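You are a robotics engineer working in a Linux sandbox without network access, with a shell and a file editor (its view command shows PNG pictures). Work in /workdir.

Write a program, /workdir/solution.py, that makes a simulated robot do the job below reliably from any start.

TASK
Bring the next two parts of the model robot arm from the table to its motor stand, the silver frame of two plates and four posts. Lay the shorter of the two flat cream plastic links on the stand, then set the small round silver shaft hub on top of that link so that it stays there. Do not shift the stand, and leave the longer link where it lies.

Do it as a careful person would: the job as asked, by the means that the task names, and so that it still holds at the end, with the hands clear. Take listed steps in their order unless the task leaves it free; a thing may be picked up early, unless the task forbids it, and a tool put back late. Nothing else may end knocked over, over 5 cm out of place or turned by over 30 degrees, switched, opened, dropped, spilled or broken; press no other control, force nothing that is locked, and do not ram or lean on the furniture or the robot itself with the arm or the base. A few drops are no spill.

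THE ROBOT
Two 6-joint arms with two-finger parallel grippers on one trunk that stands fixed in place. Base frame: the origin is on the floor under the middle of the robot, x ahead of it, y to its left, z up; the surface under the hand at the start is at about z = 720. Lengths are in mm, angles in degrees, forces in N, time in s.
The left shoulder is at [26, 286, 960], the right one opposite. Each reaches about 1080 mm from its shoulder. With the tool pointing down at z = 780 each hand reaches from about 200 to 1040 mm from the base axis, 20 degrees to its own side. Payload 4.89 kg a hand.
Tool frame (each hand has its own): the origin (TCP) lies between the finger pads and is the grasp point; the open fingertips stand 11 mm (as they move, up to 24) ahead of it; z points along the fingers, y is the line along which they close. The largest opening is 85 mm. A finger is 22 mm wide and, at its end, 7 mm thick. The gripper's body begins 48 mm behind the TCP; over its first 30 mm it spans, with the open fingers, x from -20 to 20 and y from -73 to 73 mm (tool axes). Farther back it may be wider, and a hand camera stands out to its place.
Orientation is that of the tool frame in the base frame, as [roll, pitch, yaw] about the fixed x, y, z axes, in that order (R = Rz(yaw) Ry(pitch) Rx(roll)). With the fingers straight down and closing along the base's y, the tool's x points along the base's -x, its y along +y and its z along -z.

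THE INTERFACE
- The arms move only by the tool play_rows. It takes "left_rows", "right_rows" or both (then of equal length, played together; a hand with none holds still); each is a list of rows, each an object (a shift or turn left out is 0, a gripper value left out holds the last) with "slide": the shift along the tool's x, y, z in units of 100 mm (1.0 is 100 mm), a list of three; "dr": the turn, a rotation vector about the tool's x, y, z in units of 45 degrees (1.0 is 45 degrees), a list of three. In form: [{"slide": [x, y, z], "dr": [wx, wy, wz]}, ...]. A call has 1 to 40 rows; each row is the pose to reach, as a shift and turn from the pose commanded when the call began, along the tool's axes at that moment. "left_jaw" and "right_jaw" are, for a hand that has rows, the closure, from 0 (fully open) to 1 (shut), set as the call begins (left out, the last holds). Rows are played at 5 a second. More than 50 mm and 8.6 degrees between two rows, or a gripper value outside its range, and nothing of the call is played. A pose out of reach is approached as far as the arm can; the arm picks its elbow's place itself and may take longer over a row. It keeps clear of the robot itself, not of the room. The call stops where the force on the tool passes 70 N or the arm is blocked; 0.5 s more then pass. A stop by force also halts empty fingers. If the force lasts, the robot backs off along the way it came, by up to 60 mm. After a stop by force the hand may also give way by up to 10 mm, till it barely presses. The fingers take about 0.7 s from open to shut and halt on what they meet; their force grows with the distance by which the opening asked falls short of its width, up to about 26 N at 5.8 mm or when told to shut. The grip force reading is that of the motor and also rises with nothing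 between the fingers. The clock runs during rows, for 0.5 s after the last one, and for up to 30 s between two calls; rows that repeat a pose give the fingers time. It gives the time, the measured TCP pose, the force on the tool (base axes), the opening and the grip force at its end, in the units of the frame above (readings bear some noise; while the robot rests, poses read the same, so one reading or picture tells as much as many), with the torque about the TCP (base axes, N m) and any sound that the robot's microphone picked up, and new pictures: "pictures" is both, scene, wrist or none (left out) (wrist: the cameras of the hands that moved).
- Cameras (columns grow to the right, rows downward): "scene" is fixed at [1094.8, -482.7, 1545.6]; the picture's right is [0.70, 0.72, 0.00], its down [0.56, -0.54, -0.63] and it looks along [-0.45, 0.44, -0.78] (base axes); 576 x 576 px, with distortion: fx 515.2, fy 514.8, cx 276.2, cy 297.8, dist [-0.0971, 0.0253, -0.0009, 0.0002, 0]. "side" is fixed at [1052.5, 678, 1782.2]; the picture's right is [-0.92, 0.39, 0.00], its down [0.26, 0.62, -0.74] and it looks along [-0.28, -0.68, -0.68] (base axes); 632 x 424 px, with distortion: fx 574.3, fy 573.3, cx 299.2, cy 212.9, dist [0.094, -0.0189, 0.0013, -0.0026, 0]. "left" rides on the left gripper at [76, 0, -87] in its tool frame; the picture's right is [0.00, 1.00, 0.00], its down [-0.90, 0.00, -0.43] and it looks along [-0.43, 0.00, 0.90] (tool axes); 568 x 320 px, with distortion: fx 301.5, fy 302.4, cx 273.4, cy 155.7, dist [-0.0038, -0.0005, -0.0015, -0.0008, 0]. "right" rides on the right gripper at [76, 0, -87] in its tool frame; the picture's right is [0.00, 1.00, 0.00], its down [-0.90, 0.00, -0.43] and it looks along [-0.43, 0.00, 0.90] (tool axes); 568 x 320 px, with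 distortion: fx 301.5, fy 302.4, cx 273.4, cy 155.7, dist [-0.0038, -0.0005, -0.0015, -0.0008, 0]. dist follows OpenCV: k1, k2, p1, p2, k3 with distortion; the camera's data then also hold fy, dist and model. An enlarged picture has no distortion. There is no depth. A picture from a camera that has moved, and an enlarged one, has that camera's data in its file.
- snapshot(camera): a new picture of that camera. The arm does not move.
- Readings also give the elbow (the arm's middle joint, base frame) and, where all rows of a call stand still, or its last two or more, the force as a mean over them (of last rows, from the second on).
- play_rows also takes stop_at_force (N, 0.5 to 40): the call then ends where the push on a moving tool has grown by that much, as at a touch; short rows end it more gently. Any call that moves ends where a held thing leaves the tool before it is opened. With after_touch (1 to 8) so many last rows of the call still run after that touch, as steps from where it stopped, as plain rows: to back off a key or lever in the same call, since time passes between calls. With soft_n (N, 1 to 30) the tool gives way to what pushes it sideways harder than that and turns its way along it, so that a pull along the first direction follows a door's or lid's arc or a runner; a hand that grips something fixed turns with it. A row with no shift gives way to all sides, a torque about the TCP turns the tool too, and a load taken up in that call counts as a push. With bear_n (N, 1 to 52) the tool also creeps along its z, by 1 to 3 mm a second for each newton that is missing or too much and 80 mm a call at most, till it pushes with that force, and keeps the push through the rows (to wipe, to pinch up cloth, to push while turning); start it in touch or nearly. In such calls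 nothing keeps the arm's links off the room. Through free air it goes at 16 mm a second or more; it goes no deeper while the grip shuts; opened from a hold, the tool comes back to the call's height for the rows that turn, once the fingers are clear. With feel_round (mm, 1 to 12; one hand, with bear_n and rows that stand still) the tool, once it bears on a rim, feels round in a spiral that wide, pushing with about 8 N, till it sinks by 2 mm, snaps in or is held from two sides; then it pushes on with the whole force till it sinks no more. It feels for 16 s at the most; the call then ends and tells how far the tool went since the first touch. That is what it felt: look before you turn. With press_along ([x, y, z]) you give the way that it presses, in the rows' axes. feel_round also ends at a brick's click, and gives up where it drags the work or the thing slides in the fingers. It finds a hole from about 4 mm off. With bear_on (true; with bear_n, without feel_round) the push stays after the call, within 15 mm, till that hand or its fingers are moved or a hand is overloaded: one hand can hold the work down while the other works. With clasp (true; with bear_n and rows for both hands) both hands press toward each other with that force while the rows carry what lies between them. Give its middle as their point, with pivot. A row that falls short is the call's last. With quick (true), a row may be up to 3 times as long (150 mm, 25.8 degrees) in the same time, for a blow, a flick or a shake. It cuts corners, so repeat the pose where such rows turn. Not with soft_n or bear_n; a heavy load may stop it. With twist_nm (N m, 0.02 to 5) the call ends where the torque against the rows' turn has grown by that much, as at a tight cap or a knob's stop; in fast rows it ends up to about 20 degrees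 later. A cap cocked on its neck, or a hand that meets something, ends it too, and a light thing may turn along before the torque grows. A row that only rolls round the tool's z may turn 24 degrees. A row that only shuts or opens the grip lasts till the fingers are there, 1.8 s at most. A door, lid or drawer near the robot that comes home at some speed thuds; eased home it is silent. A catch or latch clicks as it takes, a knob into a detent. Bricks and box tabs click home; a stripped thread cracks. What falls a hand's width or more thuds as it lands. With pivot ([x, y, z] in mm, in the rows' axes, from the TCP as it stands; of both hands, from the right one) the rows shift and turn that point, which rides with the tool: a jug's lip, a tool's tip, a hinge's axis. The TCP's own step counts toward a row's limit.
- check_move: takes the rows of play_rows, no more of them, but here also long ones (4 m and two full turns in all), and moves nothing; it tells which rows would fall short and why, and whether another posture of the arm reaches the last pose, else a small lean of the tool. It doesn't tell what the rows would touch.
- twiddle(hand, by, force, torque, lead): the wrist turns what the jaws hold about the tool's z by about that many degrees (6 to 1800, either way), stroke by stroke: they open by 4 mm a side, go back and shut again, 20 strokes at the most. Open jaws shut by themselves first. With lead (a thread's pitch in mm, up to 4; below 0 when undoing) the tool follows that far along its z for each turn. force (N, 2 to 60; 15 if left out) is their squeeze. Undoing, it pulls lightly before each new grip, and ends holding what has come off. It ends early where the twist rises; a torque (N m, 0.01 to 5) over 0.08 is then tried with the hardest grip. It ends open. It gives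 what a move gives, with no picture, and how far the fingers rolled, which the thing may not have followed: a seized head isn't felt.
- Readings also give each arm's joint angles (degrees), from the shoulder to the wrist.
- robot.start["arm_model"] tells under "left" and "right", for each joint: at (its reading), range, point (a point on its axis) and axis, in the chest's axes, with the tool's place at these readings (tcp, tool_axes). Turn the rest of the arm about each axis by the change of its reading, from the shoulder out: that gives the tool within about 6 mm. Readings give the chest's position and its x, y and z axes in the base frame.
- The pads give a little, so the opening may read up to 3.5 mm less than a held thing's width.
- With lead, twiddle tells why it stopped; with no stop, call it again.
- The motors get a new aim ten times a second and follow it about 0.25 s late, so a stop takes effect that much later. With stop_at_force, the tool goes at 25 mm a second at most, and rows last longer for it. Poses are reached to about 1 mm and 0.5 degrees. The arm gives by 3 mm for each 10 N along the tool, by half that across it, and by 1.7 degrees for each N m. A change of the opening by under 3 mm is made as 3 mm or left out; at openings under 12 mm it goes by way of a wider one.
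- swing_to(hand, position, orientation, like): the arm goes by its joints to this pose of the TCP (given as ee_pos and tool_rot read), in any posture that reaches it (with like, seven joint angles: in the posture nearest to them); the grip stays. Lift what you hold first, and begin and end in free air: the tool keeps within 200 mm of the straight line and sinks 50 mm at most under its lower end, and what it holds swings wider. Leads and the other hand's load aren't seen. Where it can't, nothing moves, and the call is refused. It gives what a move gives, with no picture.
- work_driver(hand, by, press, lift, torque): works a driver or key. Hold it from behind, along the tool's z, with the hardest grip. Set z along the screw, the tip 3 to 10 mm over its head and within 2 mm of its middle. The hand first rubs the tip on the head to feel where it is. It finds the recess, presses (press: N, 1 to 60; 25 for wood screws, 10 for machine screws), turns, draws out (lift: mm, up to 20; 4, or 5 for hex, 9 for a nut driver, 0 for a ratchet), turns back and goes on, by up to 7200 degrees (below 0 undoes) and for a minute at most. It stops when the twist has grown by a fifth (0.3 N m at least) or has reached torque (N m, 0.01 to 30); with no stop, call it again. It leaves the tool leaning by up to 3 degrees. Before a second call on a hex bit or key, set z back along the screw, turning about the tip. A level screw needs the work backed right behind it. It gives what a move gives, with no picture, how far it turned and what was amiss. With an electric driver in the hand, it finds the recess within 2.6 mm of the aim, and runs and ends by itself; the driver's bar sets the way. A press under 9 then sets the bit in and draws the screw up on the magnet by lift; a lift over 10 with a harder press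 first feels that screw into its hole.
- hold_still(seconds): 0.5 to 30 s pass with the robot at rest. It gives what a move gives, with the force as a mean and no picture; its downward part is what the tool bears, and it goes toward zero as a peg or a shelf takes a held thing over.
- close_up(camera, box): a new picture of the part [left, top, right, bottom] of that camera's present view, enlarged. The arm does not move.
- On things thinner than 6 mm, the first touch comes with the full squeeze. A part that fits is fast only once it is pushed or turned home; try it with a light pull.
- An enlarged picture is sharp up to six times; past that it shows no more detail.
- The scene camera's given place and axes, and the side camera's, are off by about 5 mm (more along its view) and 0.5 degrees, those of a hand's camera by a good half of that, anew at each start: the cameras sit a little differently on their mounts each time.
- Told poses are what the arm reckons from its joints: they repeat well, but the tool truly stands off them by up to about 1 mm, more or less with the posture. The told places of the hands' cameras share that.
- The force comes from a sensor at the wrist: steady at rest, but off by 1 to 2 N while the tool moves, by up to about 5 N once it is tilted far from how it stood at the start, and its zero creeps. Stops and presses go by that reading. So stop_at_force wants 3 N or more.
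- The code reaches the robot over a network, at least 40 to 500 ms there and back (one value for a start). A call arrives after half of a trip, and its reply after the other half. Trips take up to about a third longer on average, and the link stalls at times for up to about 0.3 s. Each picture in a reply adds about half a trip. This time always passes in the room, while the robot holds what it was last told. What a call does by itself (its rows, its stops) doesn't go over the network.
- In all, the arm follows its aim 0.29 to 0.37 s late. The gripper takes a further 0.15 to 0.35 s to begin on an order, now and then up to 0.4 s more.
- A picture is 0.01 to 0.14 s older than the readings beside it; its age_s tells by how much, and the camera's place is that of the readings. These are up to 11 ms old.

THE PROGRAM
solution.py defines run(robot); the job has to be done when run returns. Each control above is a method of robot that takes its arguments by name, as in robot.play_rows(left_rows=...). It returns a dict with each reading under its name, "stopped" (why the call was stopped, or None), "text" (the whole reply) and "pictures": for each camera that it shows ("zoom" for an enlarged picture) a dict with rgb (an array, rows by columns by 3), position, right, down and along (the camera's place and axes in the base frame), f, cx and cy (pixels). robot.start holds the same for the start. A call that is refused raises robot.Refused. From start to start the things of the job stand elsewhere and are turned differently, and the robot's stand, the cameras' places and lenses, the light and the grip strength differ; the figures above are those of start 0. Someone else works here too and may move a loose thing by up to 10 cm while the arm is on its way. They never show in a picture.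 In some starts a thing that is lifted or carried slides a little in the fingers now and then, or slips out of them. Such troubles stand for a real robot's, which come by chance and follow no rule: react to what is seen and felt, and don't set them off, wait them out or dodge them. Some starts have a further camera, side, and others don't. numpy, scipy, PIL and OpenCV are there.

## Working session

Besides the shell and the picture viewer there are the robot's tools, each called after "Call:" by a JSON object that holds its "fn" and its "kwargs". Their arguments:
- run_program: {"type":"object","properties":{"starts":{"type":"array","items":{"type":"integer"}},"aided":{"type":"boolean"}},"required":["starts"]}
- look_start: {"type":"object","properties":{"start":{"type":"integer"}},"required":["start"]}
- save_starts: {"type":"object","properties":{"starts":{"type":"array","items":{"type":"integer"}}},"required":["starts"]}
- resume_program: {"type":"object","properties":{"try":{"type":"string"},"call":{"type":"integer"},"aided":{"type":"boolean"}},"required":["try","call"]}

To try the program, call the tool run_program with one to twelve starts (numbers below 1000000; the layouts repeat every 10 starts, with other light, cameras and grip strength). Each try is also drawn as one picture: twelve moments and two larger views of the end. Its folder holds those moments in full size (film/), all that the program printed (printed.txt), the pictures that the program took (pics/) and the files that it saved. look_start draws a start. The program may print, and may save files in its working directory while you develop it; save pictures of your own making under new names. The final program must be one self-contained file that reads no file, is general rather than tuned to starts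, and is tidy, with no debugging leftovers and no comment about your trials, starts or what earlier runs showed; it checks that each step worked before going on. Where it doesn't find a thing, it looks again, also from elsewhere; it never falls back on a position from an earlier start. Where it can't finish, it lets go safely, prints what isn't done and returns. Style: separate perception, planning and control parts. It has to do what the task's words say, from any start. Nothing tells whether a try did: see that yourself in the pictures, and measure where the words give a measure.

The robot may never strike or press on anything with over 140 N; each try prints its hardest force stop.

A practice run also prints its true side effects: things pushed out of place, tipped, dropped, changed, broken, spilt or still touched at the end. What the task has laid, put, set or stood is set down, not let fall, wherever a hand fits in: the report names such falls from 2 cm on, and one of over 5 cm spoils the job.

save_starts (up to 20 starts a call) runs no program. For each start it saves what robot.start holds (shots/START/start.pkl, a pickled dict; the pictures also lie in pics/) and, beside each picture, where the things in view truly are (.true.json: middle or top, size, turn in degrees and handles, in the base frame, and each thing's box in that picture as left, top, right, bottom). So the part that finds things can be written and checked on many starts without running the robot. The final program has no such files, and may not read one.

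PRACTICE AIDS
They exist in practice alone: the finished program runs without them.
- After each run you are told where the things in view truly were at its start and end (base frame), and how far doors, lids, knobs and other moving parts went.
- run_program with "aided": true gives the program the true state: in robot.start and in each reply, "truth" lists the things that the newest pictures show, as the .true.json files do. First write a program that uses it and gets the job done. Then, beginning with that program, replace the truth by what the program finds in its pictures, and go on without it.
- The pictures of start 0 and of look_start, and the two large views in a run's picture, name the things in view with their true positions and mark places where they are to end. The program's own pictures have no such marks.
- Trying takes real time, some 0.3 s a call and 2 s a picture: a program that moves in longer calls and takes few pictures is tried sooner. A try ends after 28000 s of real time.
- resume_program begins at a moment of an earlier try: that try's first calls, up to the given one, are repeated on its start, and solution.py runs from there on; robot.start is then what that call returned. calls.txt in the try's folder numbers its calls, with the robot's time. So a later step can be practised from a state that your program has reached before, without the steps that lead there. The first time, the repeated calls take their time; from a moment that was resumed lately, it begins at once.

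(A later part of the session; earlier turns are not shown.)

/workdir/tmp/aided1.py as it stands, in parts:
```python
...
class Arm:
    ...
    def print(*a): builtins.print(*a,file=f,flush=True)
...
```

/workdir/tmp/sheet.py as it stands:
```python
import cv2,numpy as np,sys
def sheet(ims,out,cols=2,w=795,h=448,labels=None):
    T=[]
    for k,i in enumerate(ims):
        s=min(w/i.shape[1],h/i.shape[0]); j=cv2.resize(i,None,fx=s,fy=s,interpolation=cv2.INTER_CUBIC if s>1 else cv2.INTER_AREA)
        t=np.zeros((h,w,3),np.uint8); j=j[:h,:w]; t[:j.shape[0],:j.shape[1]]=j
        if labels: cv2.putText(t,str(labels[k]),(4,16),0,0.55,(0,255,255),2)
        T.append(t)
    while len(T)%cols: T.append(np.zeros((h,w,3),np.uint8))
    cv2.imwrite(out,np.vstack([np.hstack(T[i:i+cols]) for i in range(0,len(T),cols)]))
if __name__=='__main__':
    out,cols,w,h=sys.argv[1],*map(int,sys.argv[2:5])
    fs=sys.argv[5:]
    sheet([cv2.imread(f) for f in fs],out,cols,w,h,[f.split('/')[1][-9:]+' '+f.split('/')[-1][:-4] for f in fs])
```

```bash
cd /workdir; cat src/p0_head.py src/p1_perception.py
```

```text
"""Lay the short link on the motor stand, then set the shaft hub on the link's boss.

Perception fits edge models of the parts to the hand camera's pictures, planning turns their poses into
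tool poses that the arm reaches, control moves the arm, and the job checks and repeats the steps.
Lengths are in mm and angles in degrees, in the robot's base frame.
"""
from dataclasses import dataclass

import cv2
import numpy as np
from scipy.spatial.transform import Rotation

X, Y, UP = np.eye(3)
TABLE_Z = 720.0

# The link's frame lies on its flat face, with x from the boss to the small end and z through the boss.
LINK_THICKNESS, LINK_HEIGHT = 9.0, 17.0
BOSS_X, BOSS_RADIUS, BIG_RADIUS = -33.0, 16.0, 22.0
END_X, END_RADIUS = 42.0, 13.0
LONG_END_X = 77.0
LINK_BALANCE_X = -9.0
# The hub's frame lies on its flange's free face, with z through the collar.
FLANGE_RADIUS, FLANGE_HEIGHT, COLLAR_RADIUS, HUB_HEIGHT, BORE_RADIUS = 10.0, 8.0, 5.0, 12.0, 3.0
# The stand's frame lies in the middle of its top plate, with x along it.
PLATE_HALF, SCREW_AT, STAND_HEIGHT = np.array([101.5, 38.5]), np.array([88.0, 27.0]), 159.0


# ---------------------------------------------------------------- geometry

def heading(azimuth):
    """Level unit vector(s) at this azimuth."""
    a = np.radians(azimuth)
    return np.stack([np.cos(a), np.sin(a), np.zeros_like(a)], -1)


def azimuth_of(vector):
    return float(np.degrees(np.arctan2(vector[1], vector[0])))


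def wrap(angle, period=360.0):
    return (angle + period / 2) % period - period / 2


def unit(vector):
    return vector / (np.linalg.norm(vector, axis=-1, keepdims=True) + 1e-9)


def turned(yaw=0.0, pitch=0.0, roll=0.0):
    return Rotation.from_euler("xyz", [roll, pitch, yaw], degrees=True).as_matrix()


def level_distance(a, b):
    return float(np.linalg.norm(np.asarray(a)[:2] - np.asarray(b)[:2]))


def at_height(point, z):
    return np.array([point[0], point[1], z], float)


@dataclass
class Pose:
    """Origin p and axes R of a frame."""
    p: np.ndarray
    R: np.ndarray

    def __call__(self, points):
        return np.asarray(points, float) @ self.R.T + self.p

    def __matmul__(self, other):
        return Pose(self(other.p), self.R @ other.R)

    def inverse(self):
        return Pose(-self.R.T @ self.p, self.R.T)

    def shifted(self, shift):
        return Pose(self.p + shift, self.R)

    @property
    def yaw(self):
        return azimuth_of(self.R[:, 0])

    @property
    def tilt(self):
        """Angle between the frame's z and the vertical."""
        return float(np.degrees(np.arccos(np.clip(self.R[2, 2], -1, 1))))


def finger_reach(opening):
    """How far the fingertips stand ahead of the TCP; they swing on a link of 57 mm."""
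    return np.sqrt(57.15 ** 2 - (opening / 2 - 5.4) ** 2) - 32.5


def finger_boxes(opening):
    """Corners of boxes round the pads, fingers and knuckles, in the tool frame."""
    gap, tip = opening / 2, finger_reach(opening)
    spans = [(11, gap, gap + 7.5, tip - 38, tip), (14, gap + 6, gap + 17, tip - 45, tip - 7),
             (19, gap + 2, gap + 26, tip - 60, tip - 36), (19, gap + 20, 70, -62, tip - 50)]
    return [np.array([[x, side * y, z] for x in (-half, half) for y in (y0, y1) for z in (z0, z1)])
            for half, y0, y1, z0, z1 in spans for side in (-1, 1)]


# ---------------------------------------------------------------- perception: pictures

class View:
    """One picture with its camera. The hand's own fingers are masked out."""

    def __init__(self, picture, tool=None, opening=85.0):
        self.rgb = np.asarray(picture["rgb"], np.float32)
        self.position = np.asarray(picture["position"], float)
        self.axes = np.array([picture["right"], picture["down"], picture["along"]], float).T
        self.focal = np.array([picture["f"], picture.get("fy", picture["f"])], float)
        self.centre = np.array([picture["cx"], picture["cy"]], float)
        self.distortion = picture.get("dist")
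        self.clear = np.ones(self.rgb.shape[:2], np.uint8)
        self._fields = {}
        if tool is not None:
            for box in finger_boxes(opening):
                self.hide(tool(box))

    def hide(self, corners):
        hull = cv2.convexHull(np.clip(self.project(corners), -3000, 3000).round().astype(np.int32))
        cv2.fillConvexPoly(self.clear, hull, 0)
        cv2.polylines(self.clear, [hull], True, 0, 5)

    def project(self, points):
        local = (points - self.position) @ self.axes
        xy = local[..., :2] / np.maximum(local[..., 2:], 1.0)
        if self.distortion is not None:
            k1, k2, p1, p2, _ = self.distortion
            x, y = xy[..., 0], xy[..., 1]
            r2 = np.minimum(x * x + y * y, 2.0)
            gain = 1 + r2 * (k1 + k2 * r2) + 2 * (p1 * y + p2 * x) * (r2 < 2.0)
            xy = np.stack([x * gain + p2 * r2, y * gain + p1 * r2], -1)
        return xy * self.focal + self.centre

    def pixels_per_mm(self, point):
        return self.focal[0] / max((point - self.position) @ self.axes[:, 2], 1.0)

    def slide_to(self, point, z):
        """The point at height z on the camera's ray through the given one."""
        ray = point - self.position
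        return self.position + ray * (z - self.position[2]) / ray[2]

    def sample(self, image, pixels):
        grid = pixels.reshape(-1, pixels.shape[-2], 2).astype(np.float32)
        values = cv2.remap(image, grid, None, cv2.INTER_LINEAR)
        return values.reshape(pixels.shape[:-1] + image.shape[2:])

    def colours(self, points):
        return self.sample(self.rgb, self.project(points))

    def sees(self, points):
        return self.sample(self.clear, self.project(points)) > 0

    def field(self, blur):
        if blur not in self._fields:
            self._fields[blur] = edge_field(self.rgb, blur)
        return self._fields[blur]


def edge_field(rgb, blur):
    """Each pixel's edge direction as a doubled-angle vector; its length tends to 1 on a clear edge."""
    r, g, b = cv2.split(np.log(cv2.GaussianBlur(rgb, (0, 0), blur) + 30))
    cos2 = sin2 = 0
    for channel in ((r + g + b) / 3, r - g, (r + g) / 2 - b):
        gx, gy = cv2.Scharr(channel, -1, 1, 0) / 32, cv2.Scharr(channel, -1, 0, 1) / 32
        cos2, sin2 = cos2 + gx * gx - gy * gy, sin2 + 2 * gx * gy
    strength = np.sqrt(np.hypot(cos2, sin2)) + 1e-6
    knee = 0.035 / np.hypot(blur, 1.0)
    gain = 1 / (strength * (strength + knee))
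    return np.dstack([cos2 * gain, sin2 * gain]).astype(np.float32)


class TopView:
    """A picture laid flat on the level plane at height z: columns run along x, rows along y."""

    def __init__(self, view, z, low, high, step):
        self.low, self.step, self.z = np.array(low[:2], float), step, z
        xs, ys = np.meshgrid(np.arange(low[0], high[0], step), np.arange(low[1], high[1], step))
        pixels = view.project(np.dstack([xs, ys, np.full_like(xs, z)]))
        smooth = max(0.5 * step * view.pixels_per_mm(self.point(np.array(xs.shape[::-1]) / 2)), 0.3)
        self.rgb = view.sample(cv2.GaussianBlur(view.rgb, (0, 0), smooth), pixels)
        self.clear = cv2.erode(view.sample(view.clear, pixels), np.ones((5, 5), np.uint8))

    def point(self, cell):
        return np.append(self.low + self.step * np.asarray(cell, float), self.z)

    def field(self):
        return edge_field(self.rgb, 0.8) * self.clear[..., None]


def peaks(score, count, spacing, floor):
    """Cells (column, row) of the highest maxima that lie well apart."""
    score, found = score.copy(), []
    for _ in range(count):
        _, top, _, cell = cv2.minMaxLoc(score)
        if top < floor:
            break
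        found.append(cell)
        cv2.circle(score, cell, int(spacing), -1.0, -1)
    return found


# ---------------------------------------------------------------- perception: shapes

# Whether an edge shows when none, one or both of its two faces are turned to the camera.
RIDGE, CREASE, LIMB = (0, 1, 1), (0, 0, 1), (0, 1, 0)


class Shape:
    """Sample points on a part's edges, each with its direction and the normals of its two faces."""

    def __init__(self, middle, size):
        self.middle, self.size = np.array(middle, float), size
        self.points, self.tangents, self.faces_a, self.faces_b, self.shows = (np.zeros((0, 3)),) * 5

    def add(self, points, tangents, face_a, face_b, kind):
        for name, rows in zip(("points", "tangents", "faces_a", "faces_b", "shows"),
                              (points, tangents, face_a, face_b, kind)):
            setattr(self, name, np.vstack([getattr(self, name), np.broadcast_to(rows, points.shape)]))

    def arc(self, centre, radius, face, count, kind=RIDGE, span=(0, 360), hole=False):
        """The edge between a level face and a round wall, or the rim of a hole in that face."""
        out = heading(span[0] + (span[1] - span[0]) * (np.arange(count) + 0.5) / count)
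        self.add(np.add(centre, radius * out), np.cross(UP, out), face, face if hole else out, kind)

    def line(self, start, end, face_a, face_b, count, kind=RIDGE):
        along = np.subtract(end, start)
        self.add(start + np.outer((np.arange(count) + 0.5) / count, along), unit(along), face_a, face_b, kind)


def link_shape(end_x):
    shape = Shape([LINK_BALANCE_X, 0, LINK_THICKNESS], 50.0)
    flank = np.degrees(np.arccos((BIG_RADIUS - END_RADIUS) / (end_x - BOSS_X)))
    for z, face, count in ((LINK_THICKNESS, UP, 2), (0.0, -UP, 2)):
        big, small = np.array([BOSS_X, 0, z]), np.array([end_x, 0, z])
        shape.arc(big, BIG_RADIUS, face, 8 * count, span=(flank, 360 - flank))
        shape.arc(small, END_RADIUS, face, 7 * count, span=(-flank, flank))
        shape.arc(small, 2.8, face, 10, hole=True)
        for out in heading(np.array([flank, -flank])):
            shape.line(big + BIG_RADIUS * out, small + END_RADIUS * out, face, out, 7 * count)
    shape.arc([BOSS_X, 0, LINK_HEIGHT], BOSS_RADIUS, UP, 24)
    for z, face in ((LINK_HEIGHT, UP), (0.0, -UP)):
        shape.arc([BOSS_X, 0, z], 2.8, face, 10, hole=True)
        for offset in (-10, 10):
            shape.arc([BOSS_X + offset, 0, z], 1.5, face, 4, hole=True)
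    return shape


def hub_shape():
    shape = Shape([0, 0, HUB_HEIGHT / 2], FLANGE_RADIUS)
    shape.arc([0, 0, 0], FLANGE_RADIUS, -UP, 24)
    shape.arc([0, 0, FLANGE_HEIGHT], FLANGE_RADIUS, UP, 24)
    shape.arc([0, 0, HUB_HEIGHT], COLLAR_RADIUS, UP, 14)
    shape.arc([0, 0, HUB_HEIGHT], BORE_RADIUS, UP, 14, hole=True)
    shape.arc([0, 0, 0], BORE_RADIUS, -UP, 14, hole=True)
    for angle in np.arange(0.0, 360.0, 15.0):
        out, faces = heading(angle), heading(angle + np.array([-7.5, 7.5]))
        shape.line(FLANGE_RADIUS * out, FLANGE_RADIUS * out + FLANGE_HEIGHT * UP, *faces, 2, LIMB)
        shape.line(COLLAR_RADIUS * out + FLANGE_HEIGHT * UP, COLLAR_RADIUS * out + HUB_HEIGHT * UP, *faces, 1, LIMB)
    return shape


def stand_shape():
    shape = Shape([0, 0, 0], 90.0)
    signs = np.array([[1, 1], [-1, 1], [-1, -1], [1, -1]])
    corners = np.c_[signs * PLATE_HALF, np.zeros(4)]
    for start, end, count in zip(corners, np.roll(corners, -1, 0), (26, 14, 26, 14)):
        shape.line(start, end, UP, UP, count)
    for screw in np.c_[signs * SCREW_AT, np.zeros(4)]:
        shape.arc(screw, 4.3, UP, 12, hole=True)
    return shape


LINK, LONG_LINK, HUB, STAND = link_shape(END_X), link_shape(LONG_END_X), hub_shape(), stand_shape()


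# ---------------------------------------------------------------- perception: fitting

def edge_support(shape, origins, axes, views, blur_mm):
    """For each of many poses: how well the shape's showing edges lie on picture edges, from -1 to 1."""
    total = showing = seen = 1e-6
    for view in views:
        eye = np.einsum("ni,nij->nj", view.position - origins, axes)
        facing = sum((eye @ faces.T > np.sum(faces * shape.points, 1)).astype(int)
                     for faces in (shape.faces_a, shape.faces_b))
        shows = shape.shows[np.arange(len(shape.points)), facing]
        used = shows.any(0)
        points = shape.points[used] @ axes.transpose(0, 2, 1) + origins[:, None]
        pixels = view.project(points)
        along = unit(view.project(points + shape.tangents[used] @ axes.transpose(0, 2, 1)) - pixels)
        blur = float(np.clip(np.round(2 * blur_mm * view.pixels_per_mm(origins[0])) / 2, 0.7, 8))
        field = view.sample(view.field(blur), pixels)
        match = (field[..., 0] * (along[..., 1] ** 2 - along[..., 0] ** 2)
                 - field[..., 1] * 2 * along[..., 0] * along[..., 1])
        weight = shows[:, used] * view.sample(view.clear, pixels)
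        total, showing, seen = total + (match * weight).sum(1), showing + shows.sum(1), seen + weight.sum(1)
    return total / np.maximum(seen, 0.4 * showing)


def support(shape, pose, views):
    return float(edge_support(shape, pose.p[None], pose.R[None], views, 0.3)[0])


def fit(shape, pose, views, shift, turn=0.0, rise=0.0, rock=0.0, rounds=9):
    """The best supported pose near the given one, by a narrowing random search, and its support.

    shift and rise are the level and upright spreads of the search, turn and rock those of its turns
    about the vertical and about level axes.
    """
    random = np.random.default_rng(0)
    spread = np.array([shift, shift, rise, rock, rock, turn], float)
    count = 40 * np.count_nonzero(spread)
    mean, cloud, middle = np.zeros(6), np.diag(spread), pose(shape.middle)
    for k in range(rounds):
        steps = mean + random.standard_normal((count, len(cloud))) @ cloud
        steps[0] = mean
        axes = Rotation.from_rotvec(steps[:, 3:], degrees=True).as_matrix() @ pose.R
        origins = middle + steps[:, :3] - axes @ shape.middle
        blur_mm = min(shift / 3, shape.size / 12) if k < rounds // 3 else 0.3
        order = np.argsort(-edge_support(shape, origins, axes, views, blur_mm))
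        elite = steps[order[:count // 8]]
        mean = elite[:len(elite) // 2].mean(0)
        cloud = np.vstack([(elite - mean) / np.sqrt(len(elite)), np.diag(spread) * 0.4 * 0.7 ** k])
    best = Pose(origins[order[0]], axes[order[0]])
    return best, support(shape, best, views)


def outline_matches(shape, face_z, top, yaws, count, floor):
    """Upright poses at which the edges of the shape's face at face_z match the top view, best first."""
    on_face = (np.abs(shape.points[:, 2] - face_z) < 0.01) & (shape.faces_a[:, 2] > 0.5)
    points, tangents = shape.points[on_face] / top.step, shape.tangents[on_face]
    field = top.field()
    rows, columns = field.shape[:2]
    margin = int(np.abs(points).max() * 1.5) + 2
    cos2, sin2 = (np.pad(cv2.GaussianBlur(part, (0, 0), 0.6), margin) for part in cv2.split(field))
    best, best_yaw = np.full((rows, columns), -1.0, np.float32), np.zeros((rows, columns))
    for yaw in yaws:
        score = np.zeros((rows, columns), np.float32)
        cells = (points @ turned(yaw).T).round().astype(int) + margin
        for (u, v, _), (tx, ty, _) in zip(cells, tangents @ turned(yaw).T):
            window = np.s_[v:v + rows, u:u + columns]
            cv2.scaleAdd(cos2[window], (ty * ty - tx * tx) / len(cells), score, score)
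            cv2.scaleAdd(sin2[window], -2 * tx * ty / len(cells), score, score)
        best_yaw[score > best] = yaw
        best = np.maximum(best, score)
    return [Pose(top.point(cell) - face_z * UP, turned(best_yaw[cell[::-1]]))
            for cell in peaks(best, count, 0.8 * shape.size / top.step, floor)]
```

```bash
cd /workdir; cat tmp/aided1.py; cat tmp/common.py; cat tmp/t2.py
```

```text
import numpy as np, pickle
from scipy.spatial.transform import Rotation as Rot
UP=np.array([0,0,1.]); TABLE=720.
def heading(az): return np.array([np.cos(np.radians(az)),np.sin(np.radians(az)),0])
def wrap(a,period=360): return (a+period/2)%period-period/2
def lean(az,tilt):
    h=heading(az); s,c=np.sin(np.radians(tilt)),np.cos(np.radians(tilt))
    z=h*s-UP*c; x=h*c+UP*s
    return np.c_[x,np.cross(z,x),z]
def tip(w): return np.array([-11,0,np.sqrt(57.15**2-(w/2-5.4)**2)-32.5])
class Arm:
    def __init__(s,start,hand):
        m=start['arm_model'][hand]
        idx=[i for i,a in enumerate(m['axis']) if np.linalg.norm(a)>0.5]
        s.idx=idx
        C=np.array(start['chest axes'],float).T; c=np.array(start['chest position'],float)
        s.q0=np.array(m['at'])[idx]; s.lim=np.array(m['range'])[idx]
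        s.ax=np.array([C@np.array(m['axis'][i])/np.linalg.norm(m['axis'][i]) for i in idx]); s.pt=np.array([c+C@m['point'][i] for i in idx])
        s.p0=c+C@m['tcp']; s.R0=Rot.from_matrix(C@np.array(m['tool_axes']).T).as_matrix()
    def fk(s,q):
        R=np.eye(3); t=np.zeros(3); A=[];P=[]
        for a,p,Ri in zip(s.ax,s.pt,Rot.from_rotvec(s.ax*np.radians(q-s.q0)[:,None]).as_matrix()):
            A.append(R@a);P.append(R@p+t)
            t=t+R@(p-Ri@p); R=R@Ri
        return R@s.p0+t,R@s.R0,np.array(A),np.array(P)
    def ik(s,p,az,tilt):
        R=lean(az,tilt); b=np.degrees(np.arctan2(*(p-s.pt[0])[1::-1]))-10
        q=np.array([b,40,80,130,90,180-az+b],float)
        for i in range(40):
            pp,RR,A,P=s.fk(q)
            e=np.r_[p-pp,300*Rot.from_matrix(R@RR.T).as_rotvec()]
            if np.linalg.norm(e)<0.2:
                return q if (q>s.lim[:,0]+4).all() and (q<s.lim[:,1]-4).all() and q[2]>18 else None
            J=np.vstack([np.cross(A,pp-P).T,300*A.T])
            d=np.degrees(np.linalg.solve(J.T@J+25*np.eye(6),J.T@e))
            q=q+d*min(1,20/np.abs(d).max())
        return None
def run(robot):
    import builtins
    f=open('trace.txt','w')
    def print(*a): builtins.print(*a,file=f,flush=True)
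    S={'r':robot.start}; log=[]; arm=Arm(robot.start,'right')
    def pose(h='right'):
        r=S['r']; return np.array(r[h+'_ee_pos']),Rot.from_euler('xyz',r[h+'_tool_rot'],degrees=True).as_matrix()
    S['p']=pose()[0]; S['az']=180; S['t']=0
    def go(p,az=None,tilt=None,step=40,hold=0,tag='',**kw):
        az=S['az'] if az is None else az; tilt=S['t'] if tilt is None else tilt
        a=np.r_[S['p'],S['az'],S['t']]; b=np.r_[p,az,tilt]
        n=int(max(1,np.ceil(np.linalg.norm((b-a)[:3])/step),np.ceil(np.linalg.norm((b-a)[3:])/8)))
        W=[a+(b-a)*k/n for k in range(1,n+1)]+[b]*hold
        while W:
            chunk,W=W[:40],W[40:]
            R0=lean(S['az'],S['t'])
            rows=[{'slide':(R0.T@(w[:3]-S['p'])/100).tolist(),'dr':(Rot.from_matrix(R0.T@lean(w[3],w[4])).as_rotvec()*180/np.pi/45).tolist()} for w in chunk]
            S['r']=r=robot.play_rows(right_rows=rows,**kw); r['tag']=tag; log.append(r)
            pm,Rm=pose(); w=chunk[-1]
            if r['stopped']:
                ks=np.linspace(0,1,2001); C=a+(b-a)*ks[:,None]
                x=Rm[:,0]; azm=np.degrees(np.arctan2(x[1],x[0]))
                w=C[np.argmin(np.linalg.norm(C[:,:3]-pm,axis=1)**2+(3*wrap(C[:,3]-azm))**2)]; W=[]
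            S['p'],S['az'],S['t']=w[:3].copy(),w[3],w[4]
            print(r['time_s'],tag,'at',w.round(1),'err',(pm-w[:3]).round(1),'F',r['right_ft_force'],'open',r['right_opening'],r['right_gripper_force'],'apex %.1f'%(pm+Rm@tip(r['right_opening']))[2],(r['stopped'] or '')[:110],[ (k,v) for k,v in r.items() if not k.startswith(('left','right','chest','text','truth','pictures','time','stopped','tag'))] or '')
            for t in r.get('truth',[]):
                if t['name'] in('short link','shaft hub','motor stand') and (t['name'] not in T or T[t['name']]!=t): print('      ',t['name'],t['centre'],t['yaw'],t['tilt'],t['foot_top_z'])
                T[t['name']]=t
        return r
    T={t['name']:t for t in robot.start['truth']}
    def jaw(w): return float(np.clip(1-w/85,0,1))
    def tcp(pt,az,t,w): return pt-lean(az,t)@tip(w)
    def eye(pt,az,t,dist):
        R=lean(az,t); return pt-R@(np.array([76,0,-87])+dist*np.array([-.43,0,.903]))
    p,R=pose('left'); d=R.T@(np.array([430,470,1120])-p); n=int(np.linalg.norm(d)/40)+1
    robot.play_rows(left_rows=[{'slide':(d*k/n/100).tolist()} for k in range(1,n+1)])
    go(eye(np.array([600,-100,TABLE]),180,25,450),180,25,pictures='wrist',tag='survey')
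    go(eye(np.array([960,-60,880]),60,35,330),60,35,pictures='wrist',tag='survey_stand')
    st=T['motor stand']; C=np.array([*st['centre'][:2],879.])
    best=None
    for t in (30,35,40,45,50):
        for az in range(25,86,5):
            cost=t+max(0,abs(wrap(az-st['yaw'],180))-20)
            if best and cost>=best[0]: continue
            if all(arm.ik(tcp(C+h*UP+12*heading(az),az,t,38),az,t) is not None for h in (0,70)): best=(cost,az,t)
    _,paz,t=best; print('place',best)
    go(tcp(C+90*UP-30*heading(paz),paz,t,38),paz,t,pictures='wrist',tag='stand')
    go([650,-150,1000])
    def pick(name,w_open,w):
        for attempt in range(6):
            o=T[name]; c=np.array([*o['centre'][:2],TABLE])
            if name=='short link':
                g=c-10*heading(o['yaw']); opts=[(o['yaw']+k*180+d,abs(d)*10) for k in range(-1,5) for d in (0,4,-4,8,-8)]
            else: g=c; opts=[(a,0) for a in range(20,120,5)]
            opts=[(cost+abs(a-paz)*.3+(100 if 130<a<230 else 0),a) for a,cost in opts if 0<a<400 and arm.ik(tcp(g,a,t,w),a,t) is not None]
            az=min(opts)[1]; g=g-2*heading(az)
            hover=tcp(g+70*UP,az,t,w_open)
            if S['p'][2]<850 and (abs(az-S['az'])>10 or np.linalg.norm(hover-S['p'])>20): go([*S['p'][:2],860])
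            if S['p'][2]>850: go(tcp(g+150*UP-40*heading(az),az,t,w_open),az,t,right_jaw=0.,pictures='wrist',tag='high '+name)
            go(hover-30*heading(az),az,t,pictures='wrist',tag='hover '+name,hold=2)
            if np.linalg.norm(np.array(T[name]['centre'])-o['centre'])>2: continue
            go(tcp(g+22*UP,az,t,w_open),right_jaw=jaw(w_open),hold=2,step=15,pictures='wrist',tag='low '+name)
            if np.linalg.norm(np.array(T[name]['centre'])-o['centre'])>2: continue
            go(tcp(g+1.2*UP,az,t,w),step=4,stop_at_force=5,pictures='wrist',tag='around '+name)
            go(S['p'],right_jaw=1.,hold=4,tag='shut')
            r=go(S['p']+30*UP,step=10,pictures='wrist',tag='lifted '+name)
            if r['right_opening']<10: continue
            return g,az
    def carry(name,target,az,w):
        for p,a,tag in (([*S['p'][:2],850],S['az'],'up'),([*S['p'][:2],850],max(az,min(S['az'],90)),'turn'),([*(S['p'][:2]*.5+target[:2]*.5),tcp(target+60*UP,az,t,w)[2]],az,'half'),(tcp(target+45*UP,az,t,w),az,'over')):
            r=go(p,a,step=25,pictures='wrist',tag=tag+' '+name)
            if r['stopped'] or r['right_opening']<10:
                go(S['p']+40*UP,hold=5,pictures='both',tag='lost',right_jaw=0.); return False
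        go(tcp(target+14*UP,az,t,w),step=10,pictures='wrist',tag='near '+name)
        go(tcp(target-5*UP,az,t,w),step=2,stop_at_force=4,pictures='wrist',tag='touch '+name)
        go(S['p'],right_jaw=jaw(w+18),hold=4,tag='open')
        go(S['p']+25*UP,step=10)
        go(tcp(C+90*UP-30*heading(az),az,t,38),right_jaw=0.,pictures='wrist',tag='placed '+name)
        return True
    try:
        for k in range(3):
            g,az=pick('short link',62,38)
            o=T['short link']; sign=np.sign(heading(az)@heading(o['yaw']))
            if carry('short link',C+(-10*sign-2)*heading(paz),paz,38): break
            go([*S['p'][:2],1000],pictures='wrist',tag='search')
            if T['short link']['foot_top_z'][1]>745 or T['short link']['foot_top_z'][0]<700: return
        else: return
        go([650,-100,1000])
        o=T['short link']; boss=np.array([*o['centre'][:2],896])-33*heading(o['yaw'])
        for k in range(3):
            pick('shaft hub',40,20)
            if carry('shaft hub',boss-2*heading(paz),paz,20): break
            go([*S['p'][:2],1000],pictures='wrist',tag='search')
            if T['shaft hub']['foot_top_z'][1]>745 or T['shaft hub']['foot_top_z'][0]<700: return
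    finally:
        pickle.dump(log,open('log.pkl','wb'))
import sys,pickle,glob,time,numpy as np,cv2
sys.path.insert(0,'/workdir/tmp')
from sheet import sheet
src=''.join(open(f).read() for f in sorted(glob.glob('/workdir/src/p*.py')))
exec(compile(src,'/workdir/tmp/all.py','exec')); open('/workdir/tmp/all.py','w').write(src)
np.set_printoptions(precision=1,suppress=True)
def toolof(r): return Pose(np.array(r['right_ee_pos']),Rotation.from_euler('xyz',r['right_tool_rot'],degrees=True).as_matrix())
def viewof(r): return View(r['pictures']['right'],toolof(r),r['right_opening'])
def truthof(r,name):
    t=[t for t in r['truth'] if t['name']==name]
    if not t: return None
    t=t[0]; c=np.array(t['centre'],float)
    if name=='motor stand': return Pose(at_height(c,879),turned(t['yaw']))
    if t['tilt']>20: return None
    return Pose(at_height(c,t['foot_top_z'][0]),turned(t['yaw']))
def draw(view,items,scale=2):
    im=view.rgb[:,:,::-1].astype(np.uint8).copy(); im[view.clear==0]=im[view.clear==0]//2+np.array([0,0,60],np.uint8)
    im=cv2.resize(im,None,fx=scale,fy=scale,interpolation=cv2.INTER_CUBIC)
    for shape,pose,col in items:
        eye=pose.inverse()(view.position)
        facing=sum((f@eye>np.sum(f*shape.points,1)).astype(int) for f in (shape.faces_a,shape.faces_b))
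        sh=shape.shows[np.arange(len(facing)),facing]>0
        for u in (view.project(pose(shape.points[sh]))+.5)*scale-.5: cv2.circle(im,tuple(np.clip(u*8,-9999,99999).round().astype(int)),10,col,-1,cv2.LINE_AA,3)
    return im
from common import *
def pad_shape(opening,th=7.0,half=11.0,ln=37.5):
    shape=Shape([0,0,0],20.0); tip=finger_reach(opening)
    for side in (-1,1):
        inner,outer=side*opening/2,side*(opening/2+th)
        for a,b,n in (([half,inner,tip],[half,inner,tip-ln],10),([half,outer,tip],[half,outer,tip-ln],10),([half,inner,tip],[half,outer,tip],6),([half,inner,tip],[-half,inner,tip],12),([-half,inner,tip],[-half,inner,tip-25],12),([half,inner,tip-ln],[half,outer,tip-ln],4)):
            shape.line(np.array(a),np.array(b),X,X,n)
    return shape
ims=[];lab=[]
for s in range(3,15):
    L=pickle.load(open(f'/workdir/runs/005_start{s}/log.pkl','rb')); out=[]; seen=set()
    offs=[]
    for r in L[:3]:
        v=View(r['pictures']['right']); T=toolof(r); sh=pad_shape(r['right_opening'])
        P,sc=fit(sh,T,[v],3,rise=3,rounds=12); offs.append(T.R.T@(T.p-P.p))
        if s in(5,9) and len(offs)==1: ims.append(draw(v,[(sh,P,(0,255,0))],4)[760:,300:1000])
    off=np.median(offs,0)
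    for r in L:
        for tag,name,shape in (('stand','motor stand',STAND),('hover short link','short link',LINK),('placed short link','short link',LINK),('hover shaft hub','shaft hub',HUB),('lifted shaft hub','shaft hub',HUB)):
            if r['tag']!=tag or tag in seen: continue
            seen.add(tag); T=truthof(r,name)
            if T is None: continue
            r['pictures']['right']['position']=r['pictures']['right']['position']+toolof(r).R@off
            v=viewof(r)
            P,sc=fit(shape,T,[v],3,3 if shape is not HUB else 0,rise=3 if shape is not HUB else 0)
            h=unit(at_height(toolof(r).R[:,0],0)); d=P.p-T.p
            out.append('%4.1f %4.1f %4.1f %.2f|'%(d@h,d@np.cross(UP,h),d[2],sc))
    print(s,off,np.ptp(offs,axis=0).max().round(1),' '.join(out))
sheet(ims,'/workdir/tmp/a.png',2,700,520)
```

```bash
cd /workdir; cat tmp/show.py tmp/sheet.py; python3 tmp/show.py 005_start8 survey survey_stand "high short link" "hover short link" "low short link" "lifted short link" "over short link" "placed short link" "hover shaft hub" "lifted shaft hub" "over shaft hub" "placed shaft hub"; ls runs/005_start8; cat runs/005_start8/trace.txt | cut -c1-200 | head -70
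```

```text
import pickle,sys,cv2
sys.path.insert(0,'tmp')
from sheet import sheet
run=sys.argv[1]; pat=sys.argv[2].split(',') if len(sys.argv)>2 else ['']
L=pickle.load(open(f'runs/{run}/log.pkl','rb'))
ims=[];lab=[]
for r in L:
    if 'right' in r['pictures'] and any(p in r['tag'] for p in pat):
        ims.append(r['pictures']['right']['rgb'][:,:,::-1]); lab.append(r['tag'])
sheet(ims,'tmp/a.png',4,426,240,lab)
import cv2,numpy as np,sys
def sheet(ims,out,cols=2,w=795,h=448,labels=None):
    T=[]
    for k,i in enumerate(ims):
        s=min(w/i.shape[1],h/i.shape[0]); j=cv2.resize(i,None,fx=s,fy=s,interpolation=cv2.INTER_CUBIC if s>1 else cv2.INTER_AREA)
        t=np.zeros((h,w,3),np.uint8); j=j[:h,:w]; t[:j.shape[0],:j.shape[1]]=j
        if labels: cv2.putText(t,str(labels[k]),(4,16),0,0.55,(0,255,255),2)
        T.append(t)
    while len(T)%cols: T.append(np.zeros((h,w,3),np.uint8))
    cv2.imwrite(out,np.vstack([np.hstack(T[i:i+cols]) for i in range(0,len(T),cols)]))
if __name__=='__main__':
    out,cols,w,h=sys.argv[1],*map(int,sys.argv[2:5])
    fs=sys.argv[5:]
    sheet([cv2.imread(f) for f in fs],out,cols,w,h,[f.split('/')[1][-9:]+' '+f.split('/')[-1][:-4] for f in fs])
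calls.txt
film
film.png
log.pkl
pics
printed.txt
solution.py
trace.txt
5.3 survey at [ 628.5 -100.  1059.1  180.    25. ] err [-0.2  0.4 -1.5] F [-0.1, 0.1, -0.7] open 85.2 0.0 apex 1043.1  
9.6 survey_stand at [ 926.5 -118.1 1090.6   60.    35. ] err [-1.   1.1 -0.7] F [-1.5, 0.4, 0.2] open 85.2 0.0 apex 1074.7  
place (37.0, 60, 35)
11.4 stand at [ 979.9 -175.6  994.2   60.    35. ] err [-0.2  0.4  0. ] F [-1.4, 0.6, 0.2] open 85.2 0.0 apex 979.0  
14.3  at [ 650. -150. 1000.   60.   35.] err [-0.6  0.1 -1.2] F [-1.4, 0.2, -0.4] open 85.2 0.0 apex 983.6  
16.0 high short link at [ 591.  -251.3  891.5   52.    35. ] err [ 0.  -0.4  0.2] F [-1.2, 1.2, 0.8] open 85.2 0.0 apex 876.5  
18.1 hover short link at [ 597.1 -243.4  811.5   52.    35. ] err [-0.  -1.  -0.2] F [-1.3, 0.4, 0.6] open 85.2 0.0 apex 796.1  
20.3 low short link at [ 615.6 -219.8  763.5   52.    35. ] err [-0.3 -1.3 -0.3] F [-1.1, 0.6, 0.4] open 62.0 0.1 apex 741.7  
22.3 around short link at [ 614.  -221.8  746.4   52.    35. ] err [ 0.4 -0.9 -0.6] F [-1.2, 0.5, 0.5] open 62.0 0.0 apex 724.3  
24.8 shut at [ 614.  -221.8  746.4   52.    35. ] err [ 0.5 -1.  -0.2] F [-0.8, 0.4, 0.8] open 40.4 27.5 apex 721.3  
       short link [625.0, -209.0, 729.0] 52.0 0 [720.0, 737.0]
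26.4 lifted short link at [ 614.  -221.8  776.4   52.    35. ] err [-0.2 -1.  -0.6] F [-1.5, 0.6, -0.4] open 40.4 27.5 apex 750.9  
       short link [625.0, -209.0, 758.0] 52.0 0 [749.0, 767.0]
28.0 up short link at [ 614.  -221.8  850.    52.    35. ] err [-0.1 -0.9 -0.4] F [-1.4, 0.5, -0.3] open 40.4 27.7 apex 824.7  
       short link [625.0, -209.0, 832.0] 52.0 0 [824.0, 841.0]
29.3 turn short link at [ 614.  -221.8  850.    60.    35. ] err [-0.3 -1.  -0.2] F [-1.4, 0.3, -0.7] open 40.4 27.7 apex 824.9  
       short link [623.0, -208.0, 832.0] 60.0 1 [824.0, 841.0]
32.1 half short link at [ 802.5 -189.1  964.2   60.    35. ] err [-0.5  0.6 -0.3] F [-1.6, 0.3, -0.1] open 40.4 27.5 apex 939.0  
       short link [811.0, -174.0, 947.0] 60.0 0 [938.0, 955.0]
34.8 over short link at [ 988.9 -160.   949.2   60.    35. ] err [-0.3  0.3  0.1] F [-1.6, 0.3, -0.2] open 40.4 27.6 apex 924.4  
       short link [997.0, -145.0, 932.0] 60.0 0 [923.0, 941.0]
36.6 near short link at [ 988.9 -160.   918.2   60.    35. ] err [-0.1  0.6  0. ] F [-1.3, 0.5, 0.1] open 40.4 26.9 apex 893.3  
       short link [997.0, -145.0, 901.0] 60.0 0 [892.0, 910.0]
39.5 touch short link at [ 988.9 -160.   904.6   60.    35. ] err [-0.3  0.6 -0. ] F [-1.2, 0.0, 1.8] open 40.4 27.4 apex 879.7 stopped in row 10 (right hand): the force on the tool changed by as much
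       short link [997.0, -145.0, 888.0] 60.0 0 [879.0, 896.0]
42.0 open at [ 988.9 -160.   904.6   60.    35. ] err [-0.3  0.6  0.1] F [-1.3, 0.2, 0.3] open 56.8 0.1 apex 882.2  
       short link [997.0, -145.0, 887.0] 60.0 0 [879.0, 896.0]
43.5  at [ 988.9 -160.   929.6   60.    35. ] err [-0.2  0.7 -0. ] F [-1.5, 0.3, 0.0] open 56.8 0.0 apex 907.1  
45.5 placed short link at [ 979.9 -175.6  994.2   60.    35. ] err [-0.4  0.6  0. ] F [-1.2, 0.7, 0.3] open 85.2 0.0 apex 979.0  
48.4  at [ 650. -100. 1000.   60.   35.] err [-0.9 -0.3 -1. ] F [-1.0, 0.1, 0.3] open 85.2 0.0 apex 983.8  
50.3 high shaft hub at [494.  -51.9 894.9  60.   35. ] err [-0.8 -1.2 -0.5] F [-1.2, 0.2, 0.6] open 85.2 0.1 apex 879.2  
52.4 hover shaft hub at [499.  -43.2 814.9  60.   35. ] err [-0.2 -1.3 -0.8] F [-1.3, 0.6, 0.5] open 85.2 0.1 apex 798.9  
54.6 low shaft hub at [514.  -17.2 766.9  60.   35. ] err [-0.5 -1.6 -0.8] F [-1.0, 0.3, 0.5] open 40.0 0.1 apex 741.1  
56.6 around shaft hub at [513.5 -18.1 747.5  60.   35. ] err [-0.1 -2.  -0.9] F [-1.3, 0.4, 0.2] open 40.0 0.0 apex 721.6  
59.2 shut at [513.5 -18.1 747.5  60.   35. ] err [-0.1 -2.  -1. ] F [-1.3, 0.2, 0.5] open 19.2 27.8 apex 720.1  
       shaft hub [518.0, -13.0, 726.0] 30.0 0 [720.0, 732.0]
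60.7 lifted shaft hub at [513.5 -18.1 777.5  60.   35. ] err [ 0.  -1.5 -1.1] F [-1.4, 0.3, -0.6] open 19.2 28.0 apex 750.0  
       shaft hub [518.0, -12.0, 756.0] 30.0 0 [750.0, 762.0]
62.4 up shaft hub at [513.5 -18.1 850.   60.   35. ] err [-0.5 -1.4 -1.3] F [-1.3, 0.3, 0.1] open 19.2 27.6 apex 822.3  
       shaft hub [518.0, -12.0, 828.0] 30.0 0 [822.0, 834.0]
63.6 turn shaft hub at [513.5 -18.1 850.   60.   35. ] err [-0.4 -1.4 -0.9] F [-1.5, 0.4, -0.1] open 19.2 27.5 apex 822.7  
       shaft hub [518.0, -12.0, 829.0] 30.0 0 [823.0, 835.0]
67.1 half shaft hub at [746.5 -96.7 982.3  60.   35. ] err [-0.1 -0.  -0.6] F [-1.6, 0.2, -0.1] open 19.2 27.6 apex 955.3  
       shaft hub [750.0, -90.0, 962.0] 30.0 0 [956.0, 968.0]
70.1 over shaft hub at [ 977.  -179.7  967.3   60.    35. ] err [0.1 0.7 0.4] F [-1.8, 0.6, -0.2] open 19.2 28.2 apex 941.3  
       shaft hub [981.0, -172.0, 948.0] 30.0 0 [942.0, 954.0]
71.9 near shaft hub at [ 977.  -179.7  936.3   60.    35. ] err [-0.3  0.1 -0. ] F [-1.2, 0.4, 0.2] open 19.2 28.3 apex 909.9  
       shaft hub [981.0, -173.0, 916.0] 30.0 0 [910.0, 923.0]
75.0 touch shaft hub at [ 977.  -179.7  921.8   60.    35. ] err [-0.4 -0.1  0. ] F [-1.0, 0.3, 1.2] open 19.2 27.2 apex 895.4 stopped in row 10 (right hand): the force on the tool changed by as much 
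       shaft hub [981.0, -173.0, 902.0] 30.0 0 [896.0, 908.0]
77.6 open at [ 977.  -179.7  921.8   60.    35. ] err [-0.4 -0.1  0. ] F [-1.5, 0.4, 0.5] open 38.4 0.1 apex 896.7  
79.1  at [ 977.  -179.7  946.8   60.    35. ] err [-0.1 -0.1 -0.4] F [-1.5, 0.4, -0.4] open 38.4 0.0 apex 921.3  
81.2 placed shaft hub at [ 979.9 -175.6  994.2   60.    35. ] err [-0.7  0.6  0.1] F [-1.2, 0.1, 0.1] open 85.2 0.1 apex 979.1  
```

View /workdir/start0/pics/000_scene.png

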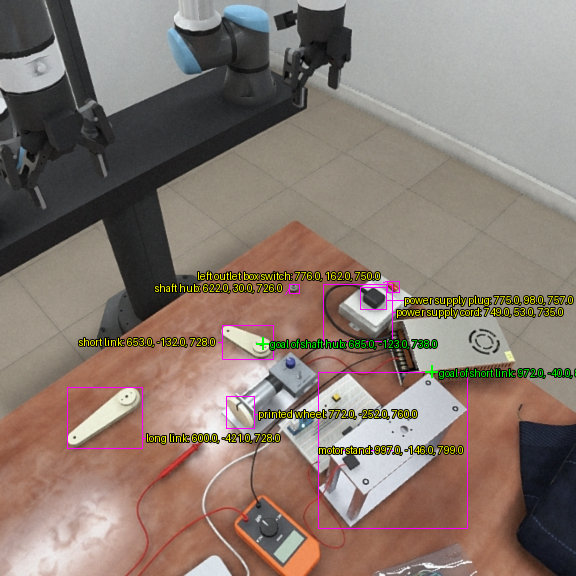

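```bash
cd /workdir; python3 - <<'E'
import json,glob
for s in (0,1,2):
    f=sorted(glob.glob(f'shots/{s}/pics/*scene*.true.json'))[0]
    d=json.load(open(f))
    for t in (d if isinstance(d,list) else d.get('things',d)):
        if any(k in t['name'] for k in ('link','hub','stand')): print(s,t)
E
python3 tmp/show.py 005_start8 "survey,stand,high,hover,low,lifted,over,placed"
```

```text
0 {'name': 'short link', 'centre': [653.0, -132.0, 728.0], 'size': [110.0, 44.0, 17.0], 'yaw': -164.0, 'tilt': 0, 'foot_top_z': [720.0, 737.0], 'box': [222, 325, 273, 359]}
0 {'name': 'motor stand', 'centre': [997.0, -146.0, 799.0], 'size': [203.0, 77.0, 159.0], 'yaw': -98.0, 'tilt': 0, 'foot_top_z': [720.0, 879.0], 'box': [318, 372, 467, 528]}
0 {'name': 'shaft hub', 'centre': [622.0, 30.0, 726.0], 'size': [20.0, 20.0, 12.0], 'yaw': 55.0, 'tilt': 0, 'foot_top_z': [720.0, 732.0], 'box': [289, 284, 299, 293]}
0 {'name': 'long link', 'centre': [600.0, -421.0, 728.0], 'size': [145.0, 44.0, 17.0], 'yaw': -90.0, 'tilt': 0, 'foot_top_z': [720.0, 737.0], 'box': [67, 387, 142, 448]}
1 {'name': 'short link', 'centre': [552.0, 68.0, 728.0], 'size': [110.0, 44.0, 17.0], 'yaw': -61.0, 'tilt': 0, 'foot_top_z': [720.0, 737.0], 'box': [327, 330, 386, 351]}
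1 {'name': 'motor stand', 'centre': [997.0, -46.0, 799.0], 'size': [203.0, 77.0, 159.0], 'yaw': -98.0, 'tilt': 0, 'foot_top_z': [720.0, 879.0], 'box': [81, 409, 245, 582]}
1 {'name': 'shaft hub', 'centre': [515.0, -59.0, 726.0], 'size': [20.0, 20.0, 12.0], 'yaw': 30.0, 'tilt': 0, 'foot_top_z': [720.0, 732.0], 'box': [298, 302, 308, 312]}
1 {'name': 'long link', 'centre': [600.0, -321.0, 728.0], 'size': [145.0, 44.0, 17.0], 'yaw': -90.0, 'tilt': 0, 'foot_top_z': [720.0, 737.0], 'box': [140, 277, 202, 309]}
2 {'name': 'short link', 'centre': [533.0, -6.0, 728.0], 'size': [110.0, 44.0, 17.0], 'yaw': 67.0, 'tilt': 0, 'foot_top_z': [720.0, 737.0], 'box': [267, 274, 331, 303]}
2 {'name': 'motor stand', 'centre': [997.0, -96.0, 799.0], 'size': [203.0, 77.0, 159.0], 'yaw': -98.0, 'tilt': 0, 'foot_top_z': [720.0, 879.0], 'box': [115, 409, 336, 581]}
2 {'name': 'shaft hub', 'centre': [646.0, 2.0, 726.0], 'size': [20.0, 20.0, 12.0], 'yaw': -69.0, 'tilt': 0, 'foot_top_z': [720.0, 732.0], 'box': [300, 328, 313, 340]}
2 {'name': 'long link', 'centre': [600.0, -371.0, 728.0], 'size': [145.0, 44.0, 17.0], 'yaw': -90.0, 'tilt': 0, 'foot_top_z': [720.0, 737.0], 'box': [25, 305, 117, 329]}
```

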